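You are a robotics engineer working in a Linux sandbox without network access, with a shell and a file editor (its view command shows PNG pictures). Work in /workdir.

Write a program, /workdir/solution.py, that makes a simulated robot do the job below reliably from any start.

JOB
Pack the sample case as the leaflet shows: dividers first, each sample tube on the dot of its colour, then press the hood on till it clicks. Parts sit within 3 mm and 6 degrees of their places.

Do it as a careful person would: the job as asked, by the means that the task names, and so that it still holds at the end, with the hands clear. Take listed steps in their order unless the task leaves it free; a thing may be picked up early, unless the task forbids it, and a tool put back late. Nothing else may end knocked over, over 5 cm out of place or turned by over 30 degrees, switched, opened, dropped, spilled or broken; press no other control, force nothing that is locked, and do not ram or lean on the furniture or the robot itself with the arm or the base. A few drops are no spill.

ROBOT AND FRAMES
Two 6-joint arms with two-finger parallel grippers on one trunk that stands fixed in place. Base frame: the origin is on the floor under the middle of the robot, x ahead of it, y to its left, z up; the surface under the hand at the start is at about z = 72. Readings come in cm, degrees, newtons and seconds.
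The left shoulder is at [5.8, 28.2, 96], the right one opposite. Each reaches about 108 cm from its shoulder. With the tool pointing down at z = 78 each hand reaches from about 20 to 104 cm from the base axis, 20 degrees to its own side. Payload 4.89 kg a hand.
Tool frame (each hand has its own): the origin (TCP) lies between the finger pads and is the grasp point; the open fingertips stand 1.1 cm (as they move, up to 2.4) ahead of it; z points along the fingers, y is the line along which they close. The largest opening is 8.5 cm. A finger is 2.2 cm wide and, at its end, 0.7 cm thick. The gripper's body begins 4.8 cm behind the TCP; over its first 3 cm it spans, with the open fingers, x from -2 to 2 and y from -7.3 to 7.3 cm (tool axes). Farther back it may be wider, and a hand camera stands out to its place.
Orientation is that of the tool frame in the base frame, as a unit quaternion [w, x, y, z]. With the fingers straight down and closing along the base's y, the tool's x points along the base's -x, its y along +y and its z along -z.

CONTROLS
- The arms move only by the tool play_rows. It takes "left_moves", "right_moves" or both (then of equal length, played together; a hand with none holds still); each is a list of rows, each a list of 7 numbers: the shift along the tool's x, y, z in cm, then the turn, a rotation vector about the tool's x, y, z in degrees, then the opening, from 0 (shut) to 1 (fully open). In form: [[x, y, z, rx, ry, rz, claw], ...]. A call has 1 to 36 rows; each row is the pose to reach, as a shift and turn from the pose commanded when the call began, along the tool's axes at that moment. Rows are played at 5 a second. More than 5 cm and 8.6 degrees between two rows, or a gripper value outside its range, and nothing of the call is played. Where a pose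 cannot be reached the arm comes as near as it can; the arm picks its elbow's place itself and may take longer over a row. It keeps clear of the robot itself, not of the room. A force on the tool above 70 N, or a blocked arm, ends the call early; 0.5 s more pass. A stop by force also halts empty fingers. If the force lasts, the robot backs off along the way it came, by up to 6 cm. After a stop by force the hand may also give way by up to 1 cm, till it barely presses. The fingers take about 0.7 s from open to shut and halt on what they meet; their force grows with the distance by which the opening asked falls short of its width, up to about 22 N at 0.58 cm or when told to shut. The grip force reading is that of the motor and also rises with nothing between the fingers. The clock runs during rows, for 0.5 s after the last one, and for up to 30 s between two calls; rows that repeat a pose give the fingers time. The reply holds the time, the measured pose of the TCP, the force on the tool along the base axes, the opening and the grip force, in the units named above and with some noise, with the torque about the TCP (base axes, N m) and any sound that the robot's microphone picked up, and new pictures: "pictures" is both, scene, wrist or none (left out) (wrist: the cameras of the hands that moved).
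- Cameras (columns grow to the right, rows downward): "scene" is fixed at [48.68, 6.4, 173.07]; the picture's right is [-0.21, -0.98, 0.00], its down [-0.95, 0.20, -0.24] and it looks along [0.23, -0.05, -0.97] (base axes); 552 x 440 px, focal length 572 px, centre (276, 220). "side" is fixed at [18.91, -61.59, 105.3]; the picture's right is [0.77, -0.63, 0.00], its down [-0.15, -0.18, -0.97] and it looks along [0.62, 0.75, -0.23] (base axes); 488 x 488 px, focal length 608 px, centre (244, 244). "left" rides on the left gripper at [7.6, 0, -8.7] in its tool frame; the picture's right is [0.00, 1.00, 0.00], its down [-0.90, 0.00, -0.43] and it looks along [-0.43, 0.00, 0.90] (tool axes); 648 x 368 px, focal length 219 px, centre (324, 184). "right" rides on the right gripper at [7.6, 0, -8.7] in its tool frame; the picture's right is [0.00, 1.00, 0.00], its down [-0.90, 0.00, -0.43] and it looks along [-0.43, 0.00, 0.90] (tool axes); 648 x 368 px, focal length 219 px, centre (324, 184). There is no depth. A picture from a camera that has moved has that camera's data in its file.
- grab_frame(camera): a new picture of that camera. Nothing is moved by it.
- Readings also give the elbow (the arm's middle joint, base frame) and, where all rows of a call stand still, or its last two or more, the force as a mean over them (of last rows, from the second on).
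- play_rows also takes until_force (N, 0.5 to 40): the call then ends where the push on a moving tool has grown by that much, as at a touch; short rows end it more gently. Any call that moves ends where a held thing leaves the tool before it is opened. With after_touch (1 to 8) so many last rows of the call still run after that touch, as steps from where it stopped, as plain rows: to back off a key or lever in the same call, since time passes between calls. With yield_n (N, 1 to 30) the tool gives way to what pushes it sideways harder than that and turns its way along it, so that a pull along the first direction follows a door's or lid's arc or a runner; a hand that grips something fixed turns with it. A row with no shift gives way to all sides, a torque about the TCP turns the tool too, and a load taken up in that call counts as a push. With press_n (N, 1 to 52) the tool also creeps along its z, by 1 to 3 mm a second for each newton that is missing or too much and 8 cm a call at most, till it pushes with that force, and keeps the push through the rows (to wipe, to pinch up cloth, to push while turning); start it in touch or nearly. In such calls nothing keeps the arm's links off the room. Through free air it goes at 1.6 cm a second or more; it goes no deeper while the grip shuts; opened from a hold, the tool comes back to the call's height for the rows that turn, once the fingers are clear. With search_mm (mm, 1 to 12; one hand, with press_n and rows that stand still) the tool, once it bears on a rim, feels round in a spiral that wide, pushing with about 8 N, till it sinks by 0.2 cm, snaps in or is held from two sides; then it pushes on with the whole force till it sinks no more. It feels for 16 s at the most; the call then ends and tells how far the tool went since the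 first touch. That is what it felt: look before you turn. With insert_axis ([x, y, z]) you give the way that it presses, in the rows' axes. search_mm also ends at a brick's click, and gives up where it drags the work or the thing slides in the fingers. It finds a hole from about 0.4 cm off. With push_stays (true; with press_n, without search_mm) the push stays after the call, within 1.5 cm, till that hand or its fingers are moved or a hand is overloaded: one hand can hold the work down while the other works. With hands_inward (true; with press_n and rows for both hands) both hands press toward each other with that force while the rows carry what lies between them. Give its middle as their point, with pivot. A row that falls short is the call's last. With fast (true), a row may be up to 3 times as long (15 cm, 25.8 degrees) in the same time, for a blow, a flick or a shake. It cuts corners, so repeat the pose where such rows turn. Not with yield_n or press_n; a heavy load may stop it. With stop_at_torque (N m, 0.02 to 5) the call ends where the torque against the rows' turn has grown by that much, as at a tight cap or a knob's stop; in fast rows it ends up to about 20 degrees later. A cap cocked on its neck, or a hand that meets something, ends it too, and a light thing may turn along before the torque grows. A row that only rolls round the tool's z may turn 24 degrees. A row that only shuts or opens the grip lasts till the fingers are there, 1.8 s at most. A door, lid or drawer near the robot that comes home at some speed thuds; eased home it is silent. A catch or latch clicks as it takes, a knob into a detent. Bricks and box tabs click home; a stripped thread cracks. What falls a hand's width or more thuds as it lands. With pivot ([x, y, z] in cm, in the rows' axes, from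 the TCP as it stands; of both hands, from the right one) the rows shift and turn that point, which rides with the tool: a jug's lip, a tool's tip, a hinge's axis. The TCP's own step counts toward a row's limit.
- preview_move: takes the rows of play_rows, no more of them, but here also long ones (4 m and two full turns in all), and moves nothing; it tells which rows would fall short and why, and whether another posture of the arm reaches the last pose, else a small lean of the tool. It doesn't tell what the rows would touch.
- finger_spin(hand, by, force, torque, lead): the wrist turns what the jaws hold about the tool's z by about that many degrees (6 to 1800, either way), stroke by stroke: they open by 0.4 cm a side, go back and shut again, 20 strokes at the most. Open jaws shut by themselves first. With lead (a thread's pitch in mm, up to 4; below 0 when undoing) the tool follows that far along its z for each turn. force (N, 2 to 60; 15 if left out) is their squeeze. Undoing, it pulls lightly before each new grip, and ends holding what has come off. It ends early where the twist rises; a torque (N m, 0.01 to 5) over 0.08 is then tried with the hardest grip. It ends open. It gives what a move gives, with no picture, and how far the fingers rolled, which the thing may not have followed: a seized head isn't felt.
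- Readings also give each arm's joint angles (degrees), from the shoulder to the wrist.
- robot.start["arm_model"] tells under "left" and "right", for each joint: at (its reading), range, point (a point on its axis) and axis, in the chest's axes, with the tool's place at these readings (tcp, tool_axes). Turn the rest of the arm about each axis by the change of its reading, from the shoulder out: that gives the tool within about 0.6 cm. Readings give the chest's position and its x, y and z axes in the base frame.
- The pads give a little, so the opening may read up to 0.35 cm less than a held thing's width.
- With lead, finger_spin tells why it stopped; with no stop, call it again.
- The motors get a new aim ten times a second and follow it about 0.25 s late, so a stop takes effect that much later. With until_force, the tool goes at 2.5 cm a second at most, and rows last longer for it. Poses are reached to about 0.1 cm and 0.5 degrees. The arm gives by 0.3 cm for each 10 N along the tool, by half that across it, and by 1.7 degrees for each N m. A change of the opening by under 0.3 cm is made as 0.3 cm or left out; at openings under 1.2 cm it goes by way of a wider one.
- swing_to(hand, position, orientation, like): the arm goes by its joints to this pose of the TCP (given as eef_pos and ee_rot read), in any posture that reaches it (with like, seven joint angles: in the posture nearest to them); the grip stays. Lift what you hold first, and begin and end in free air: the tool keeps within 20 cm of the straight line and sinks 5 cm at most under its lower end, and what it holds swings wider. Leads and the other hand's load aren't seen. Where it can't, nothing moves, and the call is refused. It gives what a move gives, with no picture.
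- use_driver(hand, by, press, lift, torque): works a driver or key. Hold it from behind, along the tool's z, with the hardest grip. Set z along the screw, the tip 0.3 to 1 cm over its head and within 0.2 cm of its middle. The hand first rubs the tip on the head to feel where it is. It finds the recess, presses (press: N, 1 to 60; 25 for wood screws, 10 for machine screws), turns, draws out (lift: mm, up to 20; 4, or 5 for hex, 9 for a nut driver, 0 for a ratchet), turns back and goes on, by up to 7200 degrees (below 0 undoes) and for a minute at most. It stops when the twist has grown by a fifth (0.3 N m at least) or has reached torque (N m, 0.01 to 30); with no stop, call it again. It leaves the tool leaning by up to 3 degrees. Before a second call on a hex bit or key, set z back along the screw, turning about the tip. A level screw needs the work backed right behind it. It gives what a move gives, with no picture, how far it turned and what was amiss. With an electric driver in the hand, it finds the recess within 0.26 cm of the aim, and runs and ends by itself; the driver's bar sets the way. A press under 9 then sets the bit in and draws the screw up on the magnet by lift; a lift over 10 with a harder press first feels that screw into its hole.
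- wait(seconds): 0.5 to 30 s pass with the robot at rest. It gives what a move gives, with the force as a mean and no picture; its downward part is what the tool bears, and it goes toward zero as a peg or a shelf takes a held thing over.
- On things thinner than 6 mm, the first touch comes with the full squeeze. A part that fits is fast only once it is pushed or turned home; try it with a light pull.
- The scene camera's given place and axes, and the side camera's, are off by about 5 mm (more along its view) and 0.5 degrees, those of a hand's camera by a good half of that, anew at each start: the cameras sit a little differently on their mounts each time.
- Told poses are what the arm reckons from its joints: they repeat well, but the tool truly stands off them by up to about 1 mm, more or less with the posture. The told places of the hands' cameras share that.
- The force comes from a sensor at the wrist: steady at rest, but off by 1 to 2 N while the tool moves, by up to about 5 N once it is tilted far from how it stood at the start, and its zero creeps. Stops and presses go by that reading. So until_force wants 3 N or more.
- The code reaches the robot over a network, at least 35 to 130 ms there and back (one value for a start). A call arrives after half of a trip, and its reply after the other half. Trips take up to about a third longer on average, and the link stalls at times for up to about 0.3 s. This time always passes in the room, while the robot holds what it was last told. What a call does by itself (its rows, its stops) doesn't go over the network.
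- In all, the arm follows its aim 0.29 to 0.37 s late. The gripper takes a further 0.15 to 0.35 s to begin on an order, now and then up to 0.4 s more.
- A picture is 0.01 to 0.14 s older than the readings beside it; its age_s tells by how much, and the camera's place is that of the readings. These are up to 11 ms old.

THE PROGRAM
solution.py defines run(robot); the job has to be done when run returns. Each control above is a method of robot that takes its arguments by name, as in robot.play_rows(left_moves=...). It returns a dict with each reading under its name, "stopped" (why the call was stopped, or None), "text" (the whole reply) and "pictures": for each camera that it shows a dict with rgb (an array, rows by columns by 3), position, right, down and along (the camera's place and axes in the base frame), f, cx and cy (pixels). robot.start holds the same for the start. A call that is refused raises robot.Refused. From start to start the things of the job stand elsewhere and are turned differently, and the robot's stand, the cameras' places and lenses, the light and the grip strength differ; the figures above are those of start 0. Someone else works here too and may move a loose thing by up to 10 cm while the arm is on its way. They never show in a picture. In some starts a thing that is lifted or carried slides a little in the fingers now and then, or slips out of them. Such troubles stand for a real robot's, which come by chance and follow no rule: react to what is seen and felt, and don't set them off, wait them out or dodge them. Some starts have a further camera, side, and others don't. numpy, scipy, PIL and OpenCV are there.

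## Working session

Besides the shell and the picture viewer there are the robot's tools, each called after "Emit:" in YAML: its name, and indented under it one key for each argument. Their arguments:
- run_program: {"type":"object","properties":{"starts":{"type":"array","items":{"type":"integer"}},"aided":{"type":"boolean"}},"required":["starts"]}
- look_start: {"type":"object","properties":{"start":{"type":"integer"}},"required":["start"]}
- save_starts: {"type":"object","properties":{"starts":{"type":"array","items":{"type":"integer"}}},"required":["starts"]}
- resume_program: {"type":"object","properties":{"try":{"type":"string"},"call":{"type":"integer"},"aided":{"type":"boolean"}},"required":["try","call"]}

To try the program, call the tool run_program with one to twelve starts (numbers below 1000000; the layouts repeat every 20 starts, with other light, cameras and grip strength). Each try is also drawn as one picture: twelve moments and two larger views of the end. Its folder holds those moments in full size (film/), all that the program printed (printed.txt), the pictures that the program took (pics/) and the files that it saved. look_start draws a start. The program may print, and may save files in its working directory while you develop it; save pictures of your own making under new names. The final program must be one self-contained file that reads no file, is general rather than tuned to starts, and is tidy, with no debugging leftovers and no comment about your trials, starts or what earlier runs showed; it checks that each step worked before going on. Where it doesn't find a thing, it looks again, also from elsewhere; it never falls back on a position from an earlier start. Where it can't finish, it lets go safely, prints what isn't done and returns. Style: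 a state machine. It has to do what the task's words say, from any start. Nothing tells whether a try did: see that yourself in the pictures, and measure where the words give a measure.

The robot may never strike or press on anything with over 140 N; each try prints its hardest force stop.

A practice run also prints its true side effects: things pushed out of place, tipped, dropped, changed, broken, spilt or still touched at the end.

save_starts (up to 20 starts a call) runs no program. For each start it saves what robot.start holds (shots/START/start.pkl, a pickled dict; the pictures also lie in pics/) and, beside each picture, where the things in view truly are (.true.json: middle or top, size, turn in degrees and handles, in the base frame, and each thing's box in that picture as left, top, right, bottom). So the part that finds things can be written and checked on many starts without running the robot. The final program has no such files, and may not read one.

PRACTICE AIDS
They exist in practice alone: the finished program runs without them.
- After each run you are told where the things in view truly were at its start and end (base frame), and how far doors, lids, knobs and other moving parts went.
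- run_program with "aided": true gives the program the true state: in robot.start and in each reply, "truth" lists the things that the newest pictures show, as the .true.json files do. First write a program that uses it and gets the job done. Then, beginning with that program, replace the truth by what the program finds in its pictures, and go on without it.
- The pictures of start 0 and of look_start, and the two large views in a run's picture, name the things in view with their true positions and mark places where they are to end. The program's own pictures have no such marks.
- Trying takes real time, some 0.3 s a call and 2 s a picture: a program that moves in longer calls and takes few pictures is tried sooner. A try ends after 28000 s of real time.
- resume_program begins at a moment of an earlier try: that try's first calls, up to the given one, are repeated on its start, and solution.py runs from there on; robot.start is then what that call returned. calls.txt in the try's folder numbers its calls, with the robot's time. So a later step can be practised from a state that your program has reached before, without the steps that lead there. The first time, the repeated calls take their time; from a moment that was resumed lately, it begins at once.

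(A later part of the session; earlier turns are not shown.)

```bash
cd /workdir && wc -l src/*.py && cat src/p0_head.py src/p1_shapes.py
```

```text
  107 src/harness.py
   97 src/p0_head.py
  233 src/p1_shapes.py
  300 src/p2_vision.py
  179 src/p3_hands.py
  155 src/p4_parts.py
  224 src/p5_world.py
  394 src/p6_job.py
 1689 total
"""Pack the sample case: dividers, each tube on the dot of its colour, then the hood.

The things are found with the two hand cameras by fitting their shapes to the pictures.
A state machine takes them in the leaflet's order and checks each one before it goes on.
Lengths are in cm, angles in degrees, forces in N; a pose is a 4 x 4 matrix.
"""
import itertools
from enum import Enum, auto
from functools import cached_property
from typing import NamedTuple

import cv2
import numpy as np
from numpy.linalg import inv, norm
from scipy.ndimage import gaussian_filter1d
from scipy.spatial.transform import Rotation

TABLE = 72.0
UP = np.array([0.0, 0.0, 1.0])


# ---------------------------------------------------------------- poses

def move(x=0.0, y=0.0, z=0.0):
    pose = np.eye(4)
    pose[:3, 3] = x, y, z
    return pose


def turn(axis, degrees):
    pose = np.eye(4)
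    pose[:3, :3] = Rotation.from_euler(axis, degrees, degrees=True).as_matrix()
    return pose


def flat(x, y, yaw, z=TABLE):
    return move(x, y, z) @ turn('z', yaw)


def step(values):
    """The pose of a shift and a rotation vector (six values), or the poses of many."""
    values = np.asarray(values, float)
    pose = np.tile(np.eye(4), values.shape[:-1] + (1, 1))
    pose[..., :3, :3] = Rotation.from_rotvec(values[..., 3:], degrees=True).as_matrix()
    pose[..., :3, 3] = values[..., :3]
    return pose


def between(first, second):
    """The shift and rotation vector that lead from one pose to another, in the first one's axes."""
    change = inv(first) @ second
    return np.r_[change[:3, 3], Rotation.from_matrix(change[:3, :3]).as_rotvec(degrees=True)]


def apply(pose, points):
    return np.asarray(points, float) @ pose[:3, :3].T + pose[:3, 3]


def place(pose):
    return pose[:3, 3]


def placed(pose, point):
    """The same orientation at another place."""
    return move(*(np.asarray(point) - place(pose))) @ pose


def nearest(poses, pose):
    """Of several poses, the one that is turned least against a given one."""
    return max(poses, key=lambda other: (other[:3, :3] * pose[:3, :3]).sum())


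def bearing(vector):
    return np.degrees(np.arctan2(vector[1], vector[0]))


def tilt(pose):
    return np.degrees(np.arccos(np.clip(pose[2, 2], -1, 1)))


def wrap(angle, period=360):
    return (angle + period / 2) % period - period / 2


def unit(vectors):
    return vectors / (norm(vectors, axis=-1, keepdims=True) + 1e-12)


def grid(*axes):
    return np.array(list(itertools.product(*axes)), float)


def circle(count):
    angles = np.arange(count) * 2 * np.pi / count
    return np.c_[np.cos(angles), np.sin(angles), np.zeros(count)]


# ---------------------------------------------------------------- shapes

CORNERS = grid((-1, 1), (-1, 1), (-1, 1))


class Block:
    """A box, for what hides things and for what the hands must stay clear of."""

    def __init__(self, pose, half):
        self.pose, self.half = pose, np.asarray(half, float)

    @classmethod
    def spanning(cls, xs, ys, zs):
        ends = np.sort([xs, ys, zs], axis=1)
        return cls(move(*ends.mean(1)), np.diff(ends)[:, 0] / 2)

    def at(self, pose):
        return Block(pose @ self.pose, self.half)

    def corners(self):
        return apply(self.pose, CORNERS * self.half)

    def hides(self, points, eye):
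        back = inv(self.pose)
        start = apply(back, points)
        way = unit(apply(back, eye) - start) + 1e-9
        sides = np.stack([(-self.half - start) / way, (self.half - start) / way])
        enter, leave = sides.min(0).max(1), sides.max(0).min(1)
        return leave > np.maximum(enter, 0) + 0.12

    def gap(self, other):
        """The room between two boxes along the best separating axis; below 0 they overlap."""
        mine, theirs = self.pose[:3, :3].T, other.pose[:3, :3].T
        across = np.cross(mine[:, None], theirs[None]).reshape(9, 3)
        axes = np.vstack([mine, theirs, unit(across[norm(across, axis=1) > 0.05])])
        reach = abs(axes @ mine.T) @ self.half + abs(axes @ theirs.T) @ other.half
        return (abs(axes @ (place(other.pose) - place(self.pose))) - reach).max()


class Shape:
    """A thing's edges, its painted spots and its bulk, in its own frame (origin at its foot).

    An edge point has the normals of the two faces that meet there, and a sign: 1 where the
    first face looks lighter than what lies beyond the edge, 0 where that isn't known.
    A spot with a negative weight lies beside the thing and should not have the paint.
    """

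    def __init__(self):
        self.edges = np.zeros((0, 10))
        self.spots = []
        self.blocks = []
        self.flanks = []
        self.opaque = True

    def edges_from(self, eye):
        """The edges, with the outlines that the round parts have from that point."""
        edges = [self.edges]
        distance = np.hypot(*eye[:2])
        for radius, low, high in self.flanks:
            if distance > 2.5 * radius:
                for s in (-1, 1):
                    side = turn('z', bearing(eye) + s * np.degrees(np.arccos(radius / distance)))[:3, 0]
                    face = unit(np.cross(UP, side)) * -s
                    edges += [[*(radius * side + z * UP), *face, *side, 0] for z in np.arange(low, high, 0.25)]
        return np.vstack(edges)

    def edge(self, points, face, side, sign=0):
        columns = np.broadcast_arrays(np.atleast_2d(points), face, side)
        self.edges = np.vstack([self.edges, np.c_[(*columns, np.full(len(columns[0]), sign))]])

    def line(self, first, last, face, side, sign=0, spacing=0.4):
        count = max(3, int(norm(np.subtract(last, first)) / spacing))
        self.edge(np.linspace(first, last, count), face, side, sign)

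    def frame(self, x, y, z, face=1, side=1, sign=0, trim=0.3):
        """A level rectangle; face -1 is an underside, side -1 an opening."""
        for s in (-1, 1):
            self.line((trim - x, s * y, z), (x - trim, s * y, z), face * UP, (0, s * side, 0), sign)
            self.line((s * x, trim - y, z), (s * x, y - trim, z), face * UP, (s * side, 0, 0), sign)

    def ring(self, centre, radius, count, face=1):
        self.edge(circle(count) * radius + centre, face * UP, circle(count))

    def paint(self, name, points, weight):
        self.spots.append((name, np.atleast_2d(points).astype(float), weight))

    def box(self, xs, ys, zs):
        self.blocks.append(Block.spanning(xs, ys, zs))

    def barrel(self, radius, zs):
        for angle in range(0, 180, 45):
            piece = Block.spanning((-0.93 * radius, 0.93 * radius), (-0.38 * radius, 0.38 * radius), zs)
            self.blocks.append(piece.at(turn('z', angle)))

    def include(self, other, pose, weight=1.0):
        """Take in the paint and the bulk of a thing that sits in this one."""
        self.spots += [(name, apply(pose, points), weight * w) for name, points, w in other.spots if w > 0]
        self.blocks += [block.at(pose) for block in other.blocks]


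PITCH = 4.2
FLOOR = 0.5
RIM = 3.1
LEDGE = 1.6
DOTS = {colour: ((i % 4 - 1.5) * PITCH, (0.5 - i // 4) * PITCH) for i, colour in enumerate(
    ('black', 'red', 'yellow', 'blue', 'white', 'green', 'orange', 'purple'))}
LONG, SHORT, THICK, HIGH, NOTCH = 8.2, 4.0, 0.15, 2.5, 0.2
CROSSINGS = (-PITCH, 0, PITCH)
RACK_TOP = 1.2
RACK_SLOTS = (4.5, 1.5, -1.5, -4.5)
TUBE_RADIUS, KNOB_RADIUS, CAP_FOOT, CAP_TOP, KNOB_TOP = 1.79, 0.8, 4.52, 5.16, 6.55
HOOD_HALF, HOOD_TOP, HANDLE_HALF, HANDLE_TOP = (9.0, 4.8), 6.4, (3.5, 0.6), 8.2


def case_shape(covered=()):
    """The empty case, without the dots of the colours that are covered."""
    shape = Shape()
    shape.frame(8.64, 4.44, RIM, sign=1)
    shape.frame(8.26, 4.06, RIM, side=-1, sign=1)
    shape.frame(9.05, 4.85, LEDGE, sign=1)
    for s in (-1, 1):
        shape.box((-8.64, 8.64), (s * 4.06, s * 4.44), (0, RIM))
        shape.box((s * 8.26, s * 8.64), (-4.44, 4.44), (0, RIM))
    shape.box((-9.05, 9.05), (-4.85, 4.85), (0, FLOOR))
    for colour, (x, y) in DOTS.items():
        if colour not in covered:
            shape.ring((x, y, FLOOR + 0.03), 1.385, 24)
            shape.paint('soot' if colour == 'black' else colour, circle(4) * 0.75 + (x, y, FLOOR), 1)
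    shape.paint('mat', grid((-7, -2.5, 2.5, 7), (-4.1, 0, 4.1), [2.5]), -2)
    shape.paint('mat', np.vstack([grid((-7, 0, 7), (-5.8, 5.8), [1.5]), grid((-10, 10), (-3, 3), [1.5])]), 1)
    return shape


def divider_shape(half):
    """A divider that stands in a slot, so that only its top can be relied on."""
    shape = Shape()
    ends = [-half, *(x + s * NOTCH for x in CROSSINGS for s in (-1, 1) if half == LONG), half]
    for first, last in zip(ends[::2], ends[1::2]):
        for s in (-1, 1):
            shape.line((first + 0.2, s * THICK, HIGH), (last - 0.2, s * THICK, HIGH), UP, (0, s, 0), 1, 0.3)
        for x, s in ((first, -1), (last, 1)):
            shape.edge(grid([x], np.linspace(-0.05, 0.05, 4), [HIGH]), UP, (s, 0, 0), 1)
    shape.box((-half, half), (-THICK, THICK), (0, HIGH))
    shape.paint('white', grid(np.linspace(0.3 - half, half - 0.3, 8), [0], [HIGH - 0.05]), 1)
    shape.paint('white', grid((-half - 0.4, half + 0.4), [0], [HIGH]), -0.3)
    return shape


def plate_shape(half):
    """A divider that is free all round. The long one is notched at its top, a short one at its foot."""
    shape = Shape()
    shape.edges = divider_shape(half).edges * ([1] * 9 + [0])
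    notches, zs = (CROSSINGS, (1.45, 2.3)) if half == LONG else ([0], (0.2, 1.05))
    for s in (-1, 1):
        face, y = (0, s, 0), s * THICK
        shape.line((0.2 - half, y, 0), (half - 0.2, y, 0), face, -UP, 0, 0.3)
        for end in (-1, 1):
            shape.line((end * half, y, 0.2), (end * half, y, HIGH - 0.2), face, (end, 0, 0), 0, 0.15)
            for x in notches:
                shape.line((x - end * NOTCH, y, zs[0]), (x - end * NOTCH, y, zs[1]), face, (end, 0, 0), 0, 0.15)
    shape.box((-half, half), (-THICK, THICK), (0, HIGH))
    along = np.linspace(0.4 - half, half - 0.4, 6)
    shape.paint('white', grid(along, [0], (0.4, HIGH / 2, HIGH - 0.4)), 2)
    shape.paint('white', np.vstack([grid(along, [0], (-0.6, HIGH + 0.6)),
                                    grid((-half - 0.6, half + 0.6), [0], (0.5, 1.0, 1.5, 2.0))]), -1)
    return shape


def rack_shape():
    shape = Shape()
    shape.frame(8.8, 5.5, RACK_TOP)
    shape.box((-8.8, 8.8), (-5.5, 5.5), (0, RACK_TOP))
    shape.paint('wood', grid((-8.2, -6, 6, 8.2), (-4.9, -3, 0, 3), [RACK_TOP]), 3)
    shape.paint('wood', np.vstack([grid((-7, 0, 7), (-6.3, 6.3), [RACK_TOP]),
                                   grid((-9.6, 9.6), (-4, 0, 4), [RACK_TOP])]), -2)
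    return shape


def tube_shape(colour, upright):
    shape = Shape()
    shape.ring(0 * UP, TUBE_RADIUS, 24, face=-1)
    shape.ring(CAP_FOOT * UP, TUBE_RADIUS, 36, face=-1)
    shape.ring(CAP_TOP * UP, TUBE_RADIUS, 36)
    shape.ring(KNOB_TOP * UP, KNOB_RADIUS, 20)
    shape.flanks = [(TUBE_RADIUS, 0.4, CAP_TOP - 0.1), (KNOB_RADIUS, CAP_TOP + 0.2, KNOB_TOP - 0.15)]
    shape.barrel(TUBE_RADIUS, (0, CAP_TOP))
    shape.barrel(KNOB_RADIUS, (CAP_TOP, KNOB_TOP))
    shape.paint(colour, np.vstack([circle(10) * 1.45 + (0, 0, 4.85), circle(4) * 0.45 + (0, 0, 6.1)]), 1)
    if upright:
        shape.paint(colour, circle(12) * 2.4 + (0, 0, 5.0), -0.7)
    else:
        beside = [circle(8) * 2.7 + (0, 0, 4.85), circle(6) * 1.5 + (0, 0, 7.3), circle(6) * 1.2 + (0, 0, 2.2)]
        shape.paint(colour, np.vstack(beside), -0.7)
    return shape


def hood_shape():
    """The hood; its edges are rounded, so its outline lies a little within its bulk."""
    shape = Shape()
    (x, y), (u, v) = HOOD_HALF, HANDLE_HALF
    shape.frame(x - 0.06, y - 0.05, HOOD_TOP - 0.3, trim=0.6)
    shape.frame(u - 0.05, v - 0.03, HANDLE_TOP - 0.2, trim=0.25)
    shape.opaque = False
    shape.box((-x, x), (-y, y), (0, HOOD_TOP))
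    shape.box((-u, u), (-v, v), (HOOD_TOP, HANDLE_TOP))
    shape.paint('haze', grid((-8.3, -6, -2, 2, 6, 8.3), (-4.1, -2, 2, 4.1), [HOOD_TOP]), 1)
    shape.paint('haze', np.vstack([grid((-7, -2.5, 2.5, 7), (-5.7, 5.7), [HOOD_TOP]),
                                   grid((-9.9, 9.9), (-3, 0, 3), [HOOD_TOP])]), -0.7)
    return shape


def fingertip(gap):
    """How far the fingertips stand ahead of the TCP: the fingers swing on links."""
    return np.sqrt(5.715 ** 2 - (gap / 2 - 0.48) ** 2) - 3.29


def finger_blocks(gap):
    """The fingers with their links, and the palm, in the tool frame."""
    tip, y = fingertip(gap), gap / 2
    blocks = [Block.spanning((-2, 2), (-4.3, 4.3), (-8, -4.8))]
    for s in (-1, 1):
        blocks += [Block.spanning((-1.1, 1.1), (s * y, s * (y + 0.75)), (tip - 3.8, tip)),
                   Block.spanning((-0.9, 0.9), (s * y, s * (y + 1.45)), (tip - 4.0, tip - 1.2)),
                   Block.spanning((-1.5, 1.5), (s * y, s * (y + 2.3)), (tip - 5.8, tip - 4.0)),
                   Block.spanning((-1.5, 1.5), (s * y, s * (y + 3.2)), (-8, tip - 5.0))]
    return blocks


WRIST = [Block.spanning((-4.2, 4.2), (-4.2, 4.2), (-18, -8)),
         Block.spanning((-6, 6), (-6, 6), (-30, -18)),
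         Block.spanning((3, 10), (-2, 2), (-13, -7))]
```

```bash
cd /workdir && cat src/p2_vision.py
```

```text
# ---------------------------------------------------------------- pictures

# Hue, range of saturation, tolerance and range of lightness, all against the green mat.
PAINTS = {
    'red': (-24, 0.6, 1.8, 0.05, -3, 3),
    'orange': (-57, 0.62, 1.8, 0.04, -3, 3),
    'yellow': (-81, 0.62, 1.8, 0.04, -3, 3),
    'green': (-172, 0.43, 1.0, 0.04, -3, 3),
    'blue': (117, 0.58, 1.4, 0.03, -3, 3),
    'purple': (51, 0.36, 0.9, 0.04, -3, 3),
    'black': (124, 0.2, 0.42, 0.03, -3, -0.05),
    'soot': (114, 0.03, 0.2, 0.06, -3, -0.3),
    'white': (-50, 0.0, 0.08, 0.06, 0.1, 3),
    'grey': (118, 0.03, 0.1, 0.045, -0.9, 0.4),
    'haze': (150, 0.06, 0.11, 0.035, 0.05, 1.0),
    'wood': (-60, 0.27, 0.55, 0.04, -1, 3),
    'mat': (180, 0.2, 0.26, 0.025, -3, 3),
}
MAT_GREEN = 0.22
RANDOM = np.random.default_rng(0)


class View:
    """A hand camera's picture. `mount` is the camera's error of place, filled in by calibration."""

    def __init__(self, picture, mount, blocks=()):
        self.rgb = picture['rgb']
        self.told = move(*picture['position'])
        self.told[:3, :3] = np.transpose([picture['right'], picture['down'], picture['along']])
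        self.focus = picture['f']
        self.centre = np.array([picture['cx'], picture['cy']]) - 0.5
        self.mount, self.blocks = mount, blocks
        self.maps = {}

    def camera(self):
        return self.told @ step(self.mount)

    def project(self, points, camera=None):
        local = apply(inv(self.camera() if camera is None else camera), points)
        return local[..., :2] / np.maximum(local[..., 2:], 0.5) * self.focus + self.centre

    def lookup(self, layer, pixels):
        u = np.clip(pixels[..., 0] + 0.5, 0, layer.shape[1] - 1).astype(np.intp)
        v = np.clip(pixels[..., 1] + 0.5, 0, layer.shape[0] - 1).astype(np.intp)
        return layer[v, u]

    @cached_property
    def clear(self):
        """Where the picture isn't taken up by the grippers."""
        mask = np.zeros(self.rgb.shape[:2], np.uint8)
        mask[3:-3, 3:-3] = 1
        for block in self.blocks:
            corners = np.clip(self.project(block.corners()), -1e4, 1e4).round().astype(np.int32)
            cv2.fillConvexPoly(mask, cv2.convexHull(corners), 0)
        return mask > 0

    @cached_property
    def tones(self):
        """Lightness and two colour differences, balanced on the mat."""
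        r, g, b = cv2.split(np.log(cv2.GaussianBlur(self.rgb.astype(np.float32), (0, 0), 0.7) + 10))
        tones = np.dstack([(r + g + b) / 3, r - g, b - (r + g) / 2])
        sample = tones[::3, ::3][self.clear[::3, ::3]]
        counts, reds, blues = np.histogram2d(*sample[:, 1:].T, bins=(30, 40), range=((-0.8, -0.1), (-0.45, 0.5)))
        i, j = np.unravel_index(cv2.GaussianBlur(counts, (0, 0), 1.5).argmax(), counts.shape)
        mat = np.array([0, reds[i], blues[j]])
        for _ in range(2):
            mat = np.median(sample[np.argsort(norm(sample[:, 1:] - mat[1:], axis=1))[:len(sample) // 5]], axis=0)
        return tones - (mat + (0, MAT_GREEN, 0)).astype(np.float32)

    def paint(self, name):
        """How well each pixel matches a paint, from 0 to 1."""
        if name not in self.maps:
            hue, weak, strong, tolerance, dark, light = PAINTS[name]
            cos, sin = float(np.cos(np.radians(hue))), float(np.sin(np.radians(hue)))
            level, a, b = cv2.split(self.tones)
            along, across = a * cos + b * sin, b * cos - a * sin
            nearest = np.clip(along, weak, strong)
            off = ((along - nearest) ** 2 + across ** 2) / (tolerance + 0.11 * nearest) ** 2
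            off += ((level - np.clip(level, dark, light)) / 0.15) ** 2
            self.maps[name] = np.where(self.clear, np.exp(-off / 2), 0)
        return self.maps[name]

    @cached_property
    def channels(self):
        """Red, green, blue and their least, which tells white and grey from colours."""
        return np.dstack([self.rgb, self.rgb.min(2)]).astype(np.float32)

    @cached_property
    def slopes(self):
        smooth = np.log(cv2.GaussianBlur(self.channels, (0, 0), 1.1) + 20)
        return np.stack(np.gradient(smooth, axis=(1, 0)), axis=-1)

    def outline(self, shape, pose, others=()):
        """The edge points in sight: the points, their pixels, their outward normals and signs."""
        eye = apply(inv(pose), place(self.camera()))
        points, face, side, sign = np.split(shape.edges_from(eye), [3, 6, 9], axis=1)
        sight = unit(eye - points)
        front, flank = (face * sight).sum(1), (side * sight).sum(1)
        pixels = self.project(apply(pose, points))
        along = self.project(apply(pose, points + 0.05 * np.cross(face, side))) - pixels
        normals = unit(along[:, ::-1] * (1, -1))
        outward = self.project(apply(pose, points + 0.05 * side)) - pixels
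        normals *= np.sign((normals * outward).sum(1))[:, None]
        seen = (np.maximum(front, flank) > 0.03) & (norm(along, axis=1) > 0.06)
        for offset in (-1.5, 1.5):
            seen &= self.lookup(self.clear, pixels + offset * normals)
        for block in shape.blocks * shape.opaque + [block.at(inv(pose)) for block in others]:
            seen[seen] = ~block.hides(points[seen], eye)
        return points[seen], pixels[seen], normals[seen], (sign[:, 0] * (front > 0.2))[seen]

    def trace(self, pixels, normals, signs, reach):
        """Look across each edge point for the step in the picture: how far off, and how strong."""
        offsets = np.arange(-reach - 2, reach + 2.01, 0.25)
        profile = 0
        for aside in (-0.8, 0, 0.8):
            start = pixels + aside * normals[:, ::-1] * (1, -1)
            at = (start[:, None] + offsets[:, None] * normals[:, None]).astype(np.float32)
            profile = profile + cv2.remap(self.channels, at, None, cv2.INTER_CUBIC) / 3
        slope = 4 * gaussian_filter1d(profile, 2.4, axis=1, order=1)
        strength = np.where(signs[:, None] > 0, -slope[..., 3], norm(slope[..., :3], axis=2) / 1.7)
        strength /= profile[..., :3].mean((1, 2))[:, None] + 30
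        before, here, after = strength[:, 7:-9], strength[:, 8:-8], strength[:, 9:-7]
        peaks = np.where((here >= before) & (here > after), here, 0)
        pick = np.arange(len(pixels)), (peaks * np.exp(-(offsets[8:-8] / reach) ** 2)).argmax(1)
        fine = 0.5 * (before - after)[pick] / np.minimum((before - 2 * here + after)[pick], -1e-9)
        return offsets[8:-8][pick[1]] + 0.25 * np.clip(fine, -1, 1), peaks[pick]


def paint_match(shape, poses, views):
    """How well the shape's spots match the pictures at each of the poses; 1 is a full match."""
    points = np.vstack([points for _, points, _ in shape.spots])
    points = np.c_[points, np.ones(len(points))].T.astype(np.float32)
    parts = np.cumsum([0] + [len(points) for _, points, _ in shape.spots])
    full = sum(max(weight, 0) for _, _, weight in shape.spots)
    scores = []
    for batch in np.array_split(poses, 1 + len(poses) // 4000):
        score, seen = 0, 0
        for view in views:
            local = (inv(view.camera())[:3] @ batch).astype(np.float32) @ points
            pixels = local[:, :2] * (view.focus / np.maximum(local[:, 2:], 0.5))
            pixels = pixels.transpose(0, 2, 1) + view.centre.astype(np.float32)
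            clear = view.lookup(view.clear, pixels)
            for (name, _, weight), first, last in zip(shape.spots, parts, parts[1:]):
                match = view.lookup(view.paint(name), pixels[:, first:last]).mean(1)
                share = clear[:, first:last].mean(1)
                score = score + weight * (match if weight > 0 else match + 0.3 * (1 - share))
                seen = seen + max(weight, 0) * share
        scores.append(score / (0.75 * np.maximum(seen, full) + 0.25 * full * len(views)))
    return np.concatenate(scores)


def edge_match(outlines, poses, views):
    score, count = 0, 20
    for view, (points, _, normals, signs) in zip(views, outlines):
        spots = points @ poses[:, :3, :3].transpose(0, 2, 1) + poses[:, None, :3, 3]
        slopes = view.lookup(view.slopes, view.project(spots))
        slope = slopes[..., 0] * normals[:, :1] + slopes[..., 1] * normals[:, 1:]
        strength = np.where(signs > 0, -slope[..., 3], norm(slope[..., :3], axis=2) / 1.7)
        score = score + (strength / (abs(strength) + 0.05)).sum(1)
        count += len(points)
    return score / count


def climb(shape, pose, views, spread, others=(), rounds=(1, 0.7, 0.45, 0.25, 0.15)):
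    """Improve a rough pose by trying many around it."""
    for shrink in rounds:
        outlines = [view.outline(shape, pose, others) for view in views]
        outlines = [[values[::2] for values in outline] for outline in outlines]
        tries = RANDOM.normal(size=(220, 6)) * spread * shrink
        tries[0] = 0
        poses = pose @ step(tries)
        scores = paint_match(shape, poses, views) + 1.5 * edge_match(outlines, poses, views)
        pose = pose @ step(tries[np.argsort(-scores)[:4]].mean(0))
    return pose


def edge_marks(shape, pose, views, reach, others=()):
    """For each view, the shape's points, where their edges lie in the picture, and weighted normals."""
    marks = []
    for view in views:
        points, pixels, normals, signs = view.outline(shape, pose, others)
        if len(points):
            offset, strength = view.trace(pixels, normals, signs, reach)
            weight = np.sqrt(np.clip((strength - 0.012) / 0.06, 0, 1))
            marks.append((view, points, pixels + offset[:, None] * normals, normals * weight[:, None]))
    return marks


def agreement(shape, pose, views, others=()):
    """The share of the shape's edges that the pictures bear out, each picture given a little slack."""
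    agree, count = 0, 0
    slack = grid(*[np.linspace(-1.2, 1.2, 7)] * 2)
    for view in views:
        points, pixels, normals, signs = view.outline(shape, pose, others)
        if len(points):
            offset, strength = view.trace(pixels, normals, signs, 2.5)
            agree += ((abs(offset - slack @ normals.T) < 0.8) & (strength > 0.015)).sum(1).max()
            count += len(points)
    return agree / max(count, 30)


def misfit(marks, pose, cameras):
    """How many pixels each of the shape's points lies beside its edge in the picture."""
    return np.concatenate([((view.project(apply(pose, points), camera) - pixels) * normals).sum(1)
                           for (view, points, pixels, normals), camera in zip(marks, cameras)] + [[]])


def solve(errors_at, values, softness, pull, rounds=4):
    """Least squares that discounts errors beyond `softness` and pulls the values toward zero."""
    units = np.eye(len(values))
    for _ in range(rounds):
        errors = errors_at(values)
        slopes = np.array([errors_at(values + 1e-3 * axis) - errors for axis in units]) / 1e-3
        weighted = slopes / (1 + (errors / softness) ** 2)
        values = values - np.linalg.solve(weighted @ slopes.T + pull * units, weighted @ errors + pull * values)
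    return values


def fit(shape, pose, views, spread, others=()):
    """Lay the shape's edges on those in the pictures; `spread` tells how freely it may shift and turn."""
    scale = np.diag(spread)[np.flatnonzero(spread)]
    values = np.zeros(len(scale))
    for reach, softness in ((3, 1.5), (2, 0.6), (1.5, 0.4)):
        marks = edge_marks(shape, pose @ step(values @ scale), views, reach, others)
        cameras = [view.camera() for view, *_ in marks]
        values = solve(lambda v: misfit(marks, pose @ step(v @ scale), cameras), values, softness, 1.0)
    return pose @ step(values @ scale)


class Sighting:
    """A pose of a thing, with how well its edges and its paint agree with the pictures."""

    def __init__(self, shape, pose, views, spread, others=()):
        self.shape, self.pose = shape, fit(shape, pose, views, spread, others)
        self.edges = agreement(shape, self.pose, views, others)
        self.paint = paint_match(shape, self.pose[None], views)[0]
        self.score = self.edges + self.paint


def search(shape, seeds, views, spread, others=(), count=3):
    """The sightings of a shape near the best of the seed poses, the best first."""
    scores = paint_match(shape, seeds, views)
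    middle = np.mean([points.mean(0) for _, points, weight in shape.spots if weight > 0], axis=0)
    places = seeds[:, :3, :3] @ middle + seeds[:, :3, 3]
    least, found = 0.55 * scores.max(), []
    while len(found) < count and scores.max() >= max(least, 0.05):
        best = scores.argmax()
        pose = climb(shape, seeds[best], views, spread, others)
        found.append(Sighting(shape, pose, views, spread, others))
        alike = (seeds[:, :3, :3] * seeds[best, :3, :3]).sum((1, 2)) > 2.6
        scores[(norm(places - places[best], axis=1) < 1.8) & alike] = -1
    return sorted(found, key=lambda sighting: -sighting.score)


def seeds_around(centre, radius, spacing, yaws, z=TABLE):
    """Level poses on a grid around a point."""
    ticks = np.arange(-(radius // spacing), radius // spacing + 1) * spacing
    spots = np.stack(np.meshgrid(ticks, ticks), axis=-1).reshape(-1, 2)
    spots = spots[norm(spots, axis=1) <= radius] + centre[:2]
    poses = np.repeat(np.array([flat(0, 0, yaw, z) for yaw in yaws], np.float32), len(spots), axis=0)
    poses[:, :2, 3] = np.tile(spots, (len(yaws), 1))
    return poses


def painted_points(paint, views, centre, radius, count=900):
    """The points over the table, around a centre, that have a paint in all the pictures."""
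    spots = seeds_around(centre, radius, 0.5, [0])[:, :3, 3]
    points = np.vstack([spots + height * UP for height in np.arange(0.15, 12, 0.6)])
    match, seen = 0, 0
    for view in views:
        pixels = view.project(points)
        match = match + view.lookup(cv2.GaussianBlur(view.paint(paint), (0, 0), 1.5), pixels)
        seen = seen + view.lookup(view.clear, pixels)
    scores = match / np.maximum(seen + 0.3, 2.3)
    best = np.argsort(-scores)[:count]
    return points[best[scores[best] >= 0.55 * scores.max()]]


def calibrate(shape, poses, views):
    """Find a camera's error of place from pictures of one thing, given its seeming pose in each.

    Gives the thing's true pose and the share of its edges that agree in the worst picture.
    """
    mount = views[0].mount
    scale = np.array([0.5, 0.5, 0.5, 0.6, 0.6, 0.6])
    start = flat(*place(poses[0])[:2], bearing(poses[0][:, 0]))
    values = np.r_[mount / scale, np.zeros(4)]

    def thing(v):
        return start @ step([v[6], v[7], 0.1 * v[8], 0, 0, 3 * v[9]])

    for softness in (2.0, 0.4, 0.25):
        marks = [mark for pose, view in zip(poses, views) for mark in edge_marks(shape, pose, [view], 1.5)]
        values = solve(lambda v: misfit(marks, thing(v), [view.told @ step(v[:6] * scale) for view, *_ in marks]),
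                       values, softness, 0.5, rounds=8)
        mount[:] = values[:6] * scale
        poses = [thing(values)] * len(views)
    return poses[0], min(agreement(shape, poses[0], [view]) for view in views)
```

```bash
cd /workdir && cat src/p3_hands.py src/p4_parts.py
```

```text
# ---------------------------------------------------------------- hands

FULL_OPENING = 8.5
CLEAR_HEIGHT = TABLE + 9.5
DOWN = np.diag([-1.0, 1.0, -1.0, 1.0])
LENS = (7.6, 0.0, -8.7)


class Trouble(Exception):
    """A step did not work as it should."""


def hand_blocks(tool, gap):
    return [block.at(tool) for block in finger_blocks(gap) + WRIST]


def lowest(blocks):
    return min(block.corners()[:, 2].min() for block in blocks)


def room(blocks, others):
    """The least gap between two sets of boxes, where they are near each other."""
    gaps = [one.gap(other) for one in blocks for other in others
            if norm(place(one.pose) - place(other.pose)) < norm(one.half) + norm(other.half) + 3]
    return min(gaps + [3.0])


def raised(pose, height):
    return move(z=height) @ pose


class Rig:
    """The robot with its two hands and its latest readings."""

    def __init__(self, robot):
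        self.robot, self.reply = robot, robot.start
        self.hands = [Hand(self, 'left', 1), Hand(self, 'right', -1)]
        self.hands[0].other, self.hands[1].other = self.hands[::-1]
        self.clicked = False

    def play(self, **arguments):
        try:
            self.reply = self.robot.play_rows(**arguments)
        except self.robot.Refused as refusal:
            raise Trouble(f'a move was refused: {refusal}') from refusal
        self.clicked |= any(sound in self.reply['text'] for sound in ('snap', 'click'))
        return self.reply


class Hand:
    def __init__(self, rig, name, side):
        self.rig, self.name, self.side = rig, name, side
        self.other = None
        self.mount = np.zeros(6)
        self.aim, self.opening = self.pose, min(self.gap, FULL_OPENING)
        self.home = flat(48, 42 * side, 0, TABLE + 28) @ DOWN
        self.base = np.add(rig.reply['chest position'], rig.reply['arm_model'][name]['point'][0])

    def read(self, key):
        return self.rig.reply[f'{self.name}_{key}']

    @property
    def pose(self):
        w, x, y, z = self.read('ee_rot')
        pose = move(*self.read('eef_pos'))
        pose[:3, :3] = Rotation.from_quat([x, y, z, w]).as_matrix()
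        return pose

    @property
    def gap(self):
        return max(self.read('finger_gap'), 0.0)

    def holds(self, width):
        return self.opening == 0 and 0.55 * width < self.gap < width + 0.3

    def posture(self, tool):
        """How far the arm is stretched at a pose, how far its wrist is rolled and how far it is bent aside."""
        wrist = apply(tool, (0, 0, -24.2)) - self.base
        radius = max(np.hypot(*wrist[:2]), 14.0)
        heading = np.radians(bearing(wrist)) + self.side * np.arcsin(13.4 / radius)
        ahead = np.array([np.cos(heading), np.sin(heading), 0])
        across = np.array([-ahead[1], ahead[0], 0])
        link = unit(np.cross(tool[:3, 2], across))
        joint = wrist - 10 * link
        roll = np.degrees(np.arctan2(link @ tool[:3, 1], -link @ tool[:3, 0]))
        return np.hypot(joint @ ahead, joint[2]), roll, np.degrees(np.arcsin(across @ tool[:3, 2]))

    def effort(self, tool):
        """How awkward a pose is for this arm; infinite where it is out of reach."""
        stretch, roll, aside = self.posture(tool)
        if not 24 < stretch < 80.3 or abs(roll) > 160 or abs(aside) > 68:
            return np.inf
        return (max(stretch - 72, 0) / 6) ** 2 + (roll / 90) ** 2 + (max(-self.side * tool[1, 3], 0) / 20) ** 2

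    def follow(self, poses, **options):
        """Move through some poses, a row each. Tells whether a touch ended the move."""
        rows = [[*between(self.aim, pose).tolist(), self.opening / FULL_OPENING] for pose in poses]
        stopped = self.rig.play(**{f'{self.name}_moves': rows}, **options)['stopped']
        error = between(poses[-1], self.pose)
        astray = norm(error[:3]) > 1.0 or norm(error[3:]) > 4
        if stopped or astray or 'press_n' in options:
            self.aim = self.pose
        elif np.any(np.abs(rows)[:, :6] > 1e-6):
            self.aim = poses[-1] @ step(0.3 * error)
        if stopped and 'held thing' in stopped:
            raise Trouble('it slipped out of the fingers')
        if (stopped or astray) and not {'until_force', 'press_n'} & set(options):
            raise Trouble(f'the {self.name} hand did not get there: {stopped}')
        return bool(stopped or astray)

    def go(self, target=None, opening=None, pace=4.0, hold=0, **options):
        """Move straight to a pose, `pace` cm a row, and stay there for `hold` rows."""
        self.opening = self.opening if opening is None else opening
        way = np.zeros(6) if target is None else between(self.aim, target)
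        count = int(np.clip(np.ceil(max(norm(way[:3]) / pace, norm(way[3:]) / 8)), 1, 36 - hold))
        shares = np.minimum(np.arange(1, count + hold + 1) / count, 1)
        return self.follow(self.aim @ step(shares[:, None] * way), **options)

    def feel(self, target, force=4.0, pace=0.5, **options):
        """Move slowly to a pose; tells whether something was met on the way."""
        return self.go(target, pace=pace, until_force=force, **options)

    def jiggle(self, directions, width):
        """Bear down lightly and slide to and fro, so that a part that has caught on an edge drops in."""
        shifts = [share * width * way for way in directions for share in (0.5, 1, 1, 0, -1, -1, -0.5, 0)]
        self.follow([move(*shift) @ raised(self.aim, -0.1) for shift in shifts])

    def push(self, force):
        self.go(hold=7, press_n=force, insert_axis=(-self.aim[2, :3]).tolist())

    def grip(self, opening):
        self.go(opening=opening, hold=3)

    def rise(self, load=(), pace=2.0):
        """Go straight up till the hand and its load are above everything on the table."""
        missing = CLEAR_HEIGHT - lowest(hand_blocks(self.aim, self.gap) + [block.at(self.aim) for block in load])
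        if missing > 0.6:
            self.go(raised(self.aim, missing), pace=pace)

    def travel(self, target, opening=None, pace=4.0, **options):
        """Move through free air, turning the wrist the way that keeps it within its range."""
        if abs(self.posture(target)[1] - self.posture(self.aim)[1]) > 150:
            ends = [pose @ turn('z', self.posture(pose)[1] * -1) for pose in (self.aim, target)]
            self.go(ends[0] @ step(between(*ends) / 2), opening, pace)
        self.go(target, opening, pace, **options)

    def park(self):
        if norm(between(self.aim, self.home)) > 2:
            self.rise()
            self.travel(self.home)

    def take_turn(self):
        """Have the other hand make room, and get clear of the table."""
        self.other.park()
        self.rise()

    def view(self, picture):
        return View(picture, self.mount, [block.at(self.pose) for block in finger_blocks(self.gap)]
                    + hand_blocks(self.other.pose, self.other.gap))

    def look(self, target=None, opening=None, pace=4.0):
        """A picture from a pose, taken at rest."""
        if target is None:
            return self.view(self.rig.robot.grab_frame(camera=self.name)['pictures'][self.name])
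        self.travel(target, opening, pace, hold=2, pictures='wrist')
        return self.view(self.rig.reply['pictures'][self.name])

    def viewpoint(self, point, distance, yaw=0.0, pitch=0.0, roll=0.0):
        """A pose within reach from which the camera sees a point clear of the fingers."""
        outward = bearing(np.subtract(point, self.base))
        stand = turn('z', yaw) @ DOWN @ turn('yx', (pitch, roll)) @ move(0.22 * distance - LENS[0], 0, -distance - LENS[2])
        for lean in range(0, 56, 5):
            tool = flat(*point[:2], outward, point[2]) @ turn('y', -lean) @ turn('z', -10 * self.side) @ stand
            tool = raised(tool, max(CLEAR_HEIGHT - lowest(hand_blocks(tool, FULL_OPENING)), 0))
            if self.posture(tool)[0] < 78 and np.isfinite(self.effort(tool)):
                return tool
        raise Trouble(f'the {self.name} hand finds no place to look from')


# ---------------------------------------------------------------- parts

LEVEL = np.array([0.5, 0.5, 0, 0, 0, 4.0])
UNCALIBRATED = np.array([0.5, 0.5, 0.6, 0.7, 0.7, 4.0])


class Grip(NamedTuple):
    """A way to hold a part, in the part's frame."""
    pose: np.ndarray      # of the tool
    away: np.ndarray      # the direction that the hand comes from
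    width: float          # between the pads
    opening: float        # to come with
    cost: float
    final: bool           # whether the part can go into the case like this

    @classmethod
    def at(cls, spot, lean, width, opening, cost=0.0, final=True):
        """Down the spot's z with the fingertips at its origin, closing along its y and leaning about that line."""
        slope = np.sin(np.radians(lean))
        tips = spot @ move(-1.2 * slope, 0, 1.1 * abs(slope)) @ DOWN @ turn('y', lean)
        pose = tips @ move(z=-fingertip(width))
        return cls(pose, spot[:3, 2] if abs(lean) < 40 else -pose[:3, 2], width, opening, cost, final)

    def tool(self, pose, distance=0.0):
        """The tool's pose for a part at a pose, while it is still some way off."""
        return pose @ move(*distance * self.away) @ self.pose

    def slide(self):
        """How freely the part can shift and turn between the pads, in its own axes."""
        closing = abs(self.pose[:3, 1]) > 0.7
        return np.r_[np.where(closing, 0.06, 0.25), np.where(closing, 2.5, 0.7)]


class Part:
    """A thing to pack. `seat` is its place in the case's frame, `pose` where it was last seen.

    It has one shape for when it stands as it should, and one for when it is held or has fallen.
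    """

    def __init__(self, name, seat, standing, loose):
        self.name, self.seat = name, seat
        self.shape, self.standing, self.loose = standing, standing, loose
        self.pose = None
        self.packed = self.inspected = False
        self.misses = []    # where it seemed to be, but wasn't at a closer look

    def seats(self, case):
        """The poses in which the part is rightly in the case."""
        return [case @ self.seat @ turn('z', yaw) for yaw in self.twins]

    def sits_in(self, case):
        error = between(nearest(self.seats(case), self.pose), self.pose)
        return norm(error[:3]) < 0.35 and norm(error[3:] * (1, 1, self.play[5] > 0)) < 5

    def middle(self, pose=None):
        return apply(self.pose if pose is None else pose, self.height / 2 * UP)

    def convinces(self, sighting):
        return sighting.edges > self.least[0] and sighting.paint > self.least[1]

    def blocks(self):
        return [] if self.pose is None else [block.at(self.pose) for block in self.shape.blocks]

    def lookalikes(self, pose):
        """The poses that are easily taken for this one."""
        return [pose]


class Divider(Part):
    height, twins = HIGH, (0, 180)
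    entry = hover = RIM - FLOOR
    slack, least = 0.25, (0.6, 0.15)
    play = np.array([0.3, 0.15, 0.25, 3, 3, 2])
    tumble = np.array([0.5, 0.4, 0.4, 12, 5, 5])
    paint, heart = 'white', (0, 0, HIGH / 2)

    def __init__(self, name, half, seat):
        super().__init__(name, seat, divider_shape(half), plate_shape(half))
        self.half = half

    def attitudes(self):
        return [turn('xyz', angles) for angles in grid(range(-60, 91, 30), range(-24, 25, 12), range(0, 180, 9))]

    def lookalikes(self, pose):
        return [pose, pose @ move(z=HIGH) @ turn('x', 180)]

    def grips(self):
        """By its faces, beside where another one will cross it. One that lies flat, by its edges or its ends."""
        offset, aside = (0.0, (4.6, 6.8)) if self.half == LONG else (2.05, (1.4, 2.9))
        grips = [Grip.at(move(offset, 0, 1.0), lean, 2 * THICK, 1.8) for lean in (0, -12, 12, -24, 24)]
        face = move(0, -THICK, HIGH / 2) @ turn('x', -90)
        for yaw in (0, 180):
            grips += [Grip.at(move(x) @ face @ turn('z', yaw), 0, HIGH, 3.4, 20, False) for x in (*aside, *-np.array(aside))]
            grips += [Grip.at(move(x, 0, 1.5) @ turn('y', 180) @ turn('z', yaw), lean, 2 * THICK, 1.8, 20, False)
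                      for x in aside for lean in (-35, 35)]
            if self.half == SHORT:
                grips += [Grip.at(face @ turn('z', yaw + 90), 0, 2 * SHORT, FULL_OPENING, 24, False)]
        return grips


class Tube(Part):
    height, twins = KNOB_TOP, range(0, 360, 15)
    entry, hover = RIM - FLOOR, KNOB_TOP
    slack, least = 0.4, (0.5, 0.35)
    play = np.array([0.4, 0.4, 0.2, 1.5, 1.5, 0])
    tumble = np.array([0.5, 0.5, 0.4, 7, 7, 0])
    heart = (0, 0, 5.3)

    def __init__(self, colour):
        super().__init__(f'{colour} tube', move(*DOTS[colour], FLOOR), tube_shape(colour, True), tube_shape(colour, False))
        self.paint = colour

    def attitudes(self):
        return [turn('yz', (slope, yaw)) for slope in range(0, 181, 15)
                for yaw in np.linspace(0, 360, 1 + int(24 * np.sin(np.radians(slope))), endpoint=False)]

    def grips(self):
        """By its knob, slantwise if it lies; by its body where the knob can't be got at."""
        knob, body = move(z=CAP_TOP + 0.2), move(-0.7, 0, 2.3) @ turn('y', 90)
        grips = [Grip.at(knob, lean, 2 * KNOB_RADIUS, 3.4, (lean / 30) ** 2)
                 for lean in (0, -8, -16, -24, -32, -45, -55, -65)]
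        return grips + [Grip.at(body @ turn('z', yaw), lean, 2 * TUBE_RADIUS, 5.0, 20, False)
                        for yaw in (0, 180) for lean in (-35, 0, 35)]


class Hood(Part):
    height, twins = HANDLE_TOP, (0, 180)
    entry, hover = RIM - LEDGE, FLOOR + KNOB_TOP - LEDGE
    slack, least = 0.55, (0.5, -1)
    play = np.array([0.5, 0.5, 0.1, 0.3, 0.3, 3])
    tumble = np.array([0.6, 0.6, 0.6, 6, 5, 5])
    paint, heart = 'grey', (0, 0, 7.4)

    def __init__(self):
        super().__init__('hood', move(z=LEDGE), hood_shape(), hood_shape())

    def attitudes(self):
        return [turn('xyz', angles) for angles in grid(range(-36, 37, 12), range(-20, 21, 10), range(0, 180, 10))]

    def grips(self):
        """The handle is taken by its sides; by its ends only where the arm must lean that way to reach it."""
        spot = move(z=HOOD_TOP + 0.2)
        return ([Grip.at(spot, lean, 2 * HANDLE_HALF[1], 4.0) for lean in range(-30, 31, 10)]
                + [Grip.at(spot @ turn('z', 90), lean, 2 * HANDLE_HALF[0], 8.4, 5.0) for lean in range(-32, 1, 8)])


def packing_list():
    """The parts in the leaflet's order."""
    parts = [Divider('long divider', LONG, move(z=FLOOR))]
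    parts += [Divider(f'{name} short divider', SHORT, flat(x, 0, 90, FLOOR))
              for name, x in zip(('first', 'second', 'third'), CROSSINGS)]
    parts += [Tube(colour) for colour in ('black', 'red', 'yellow', 'blue', 'purple', 'orange', 'green', 'white')]
    return parts + [Hood()]
```

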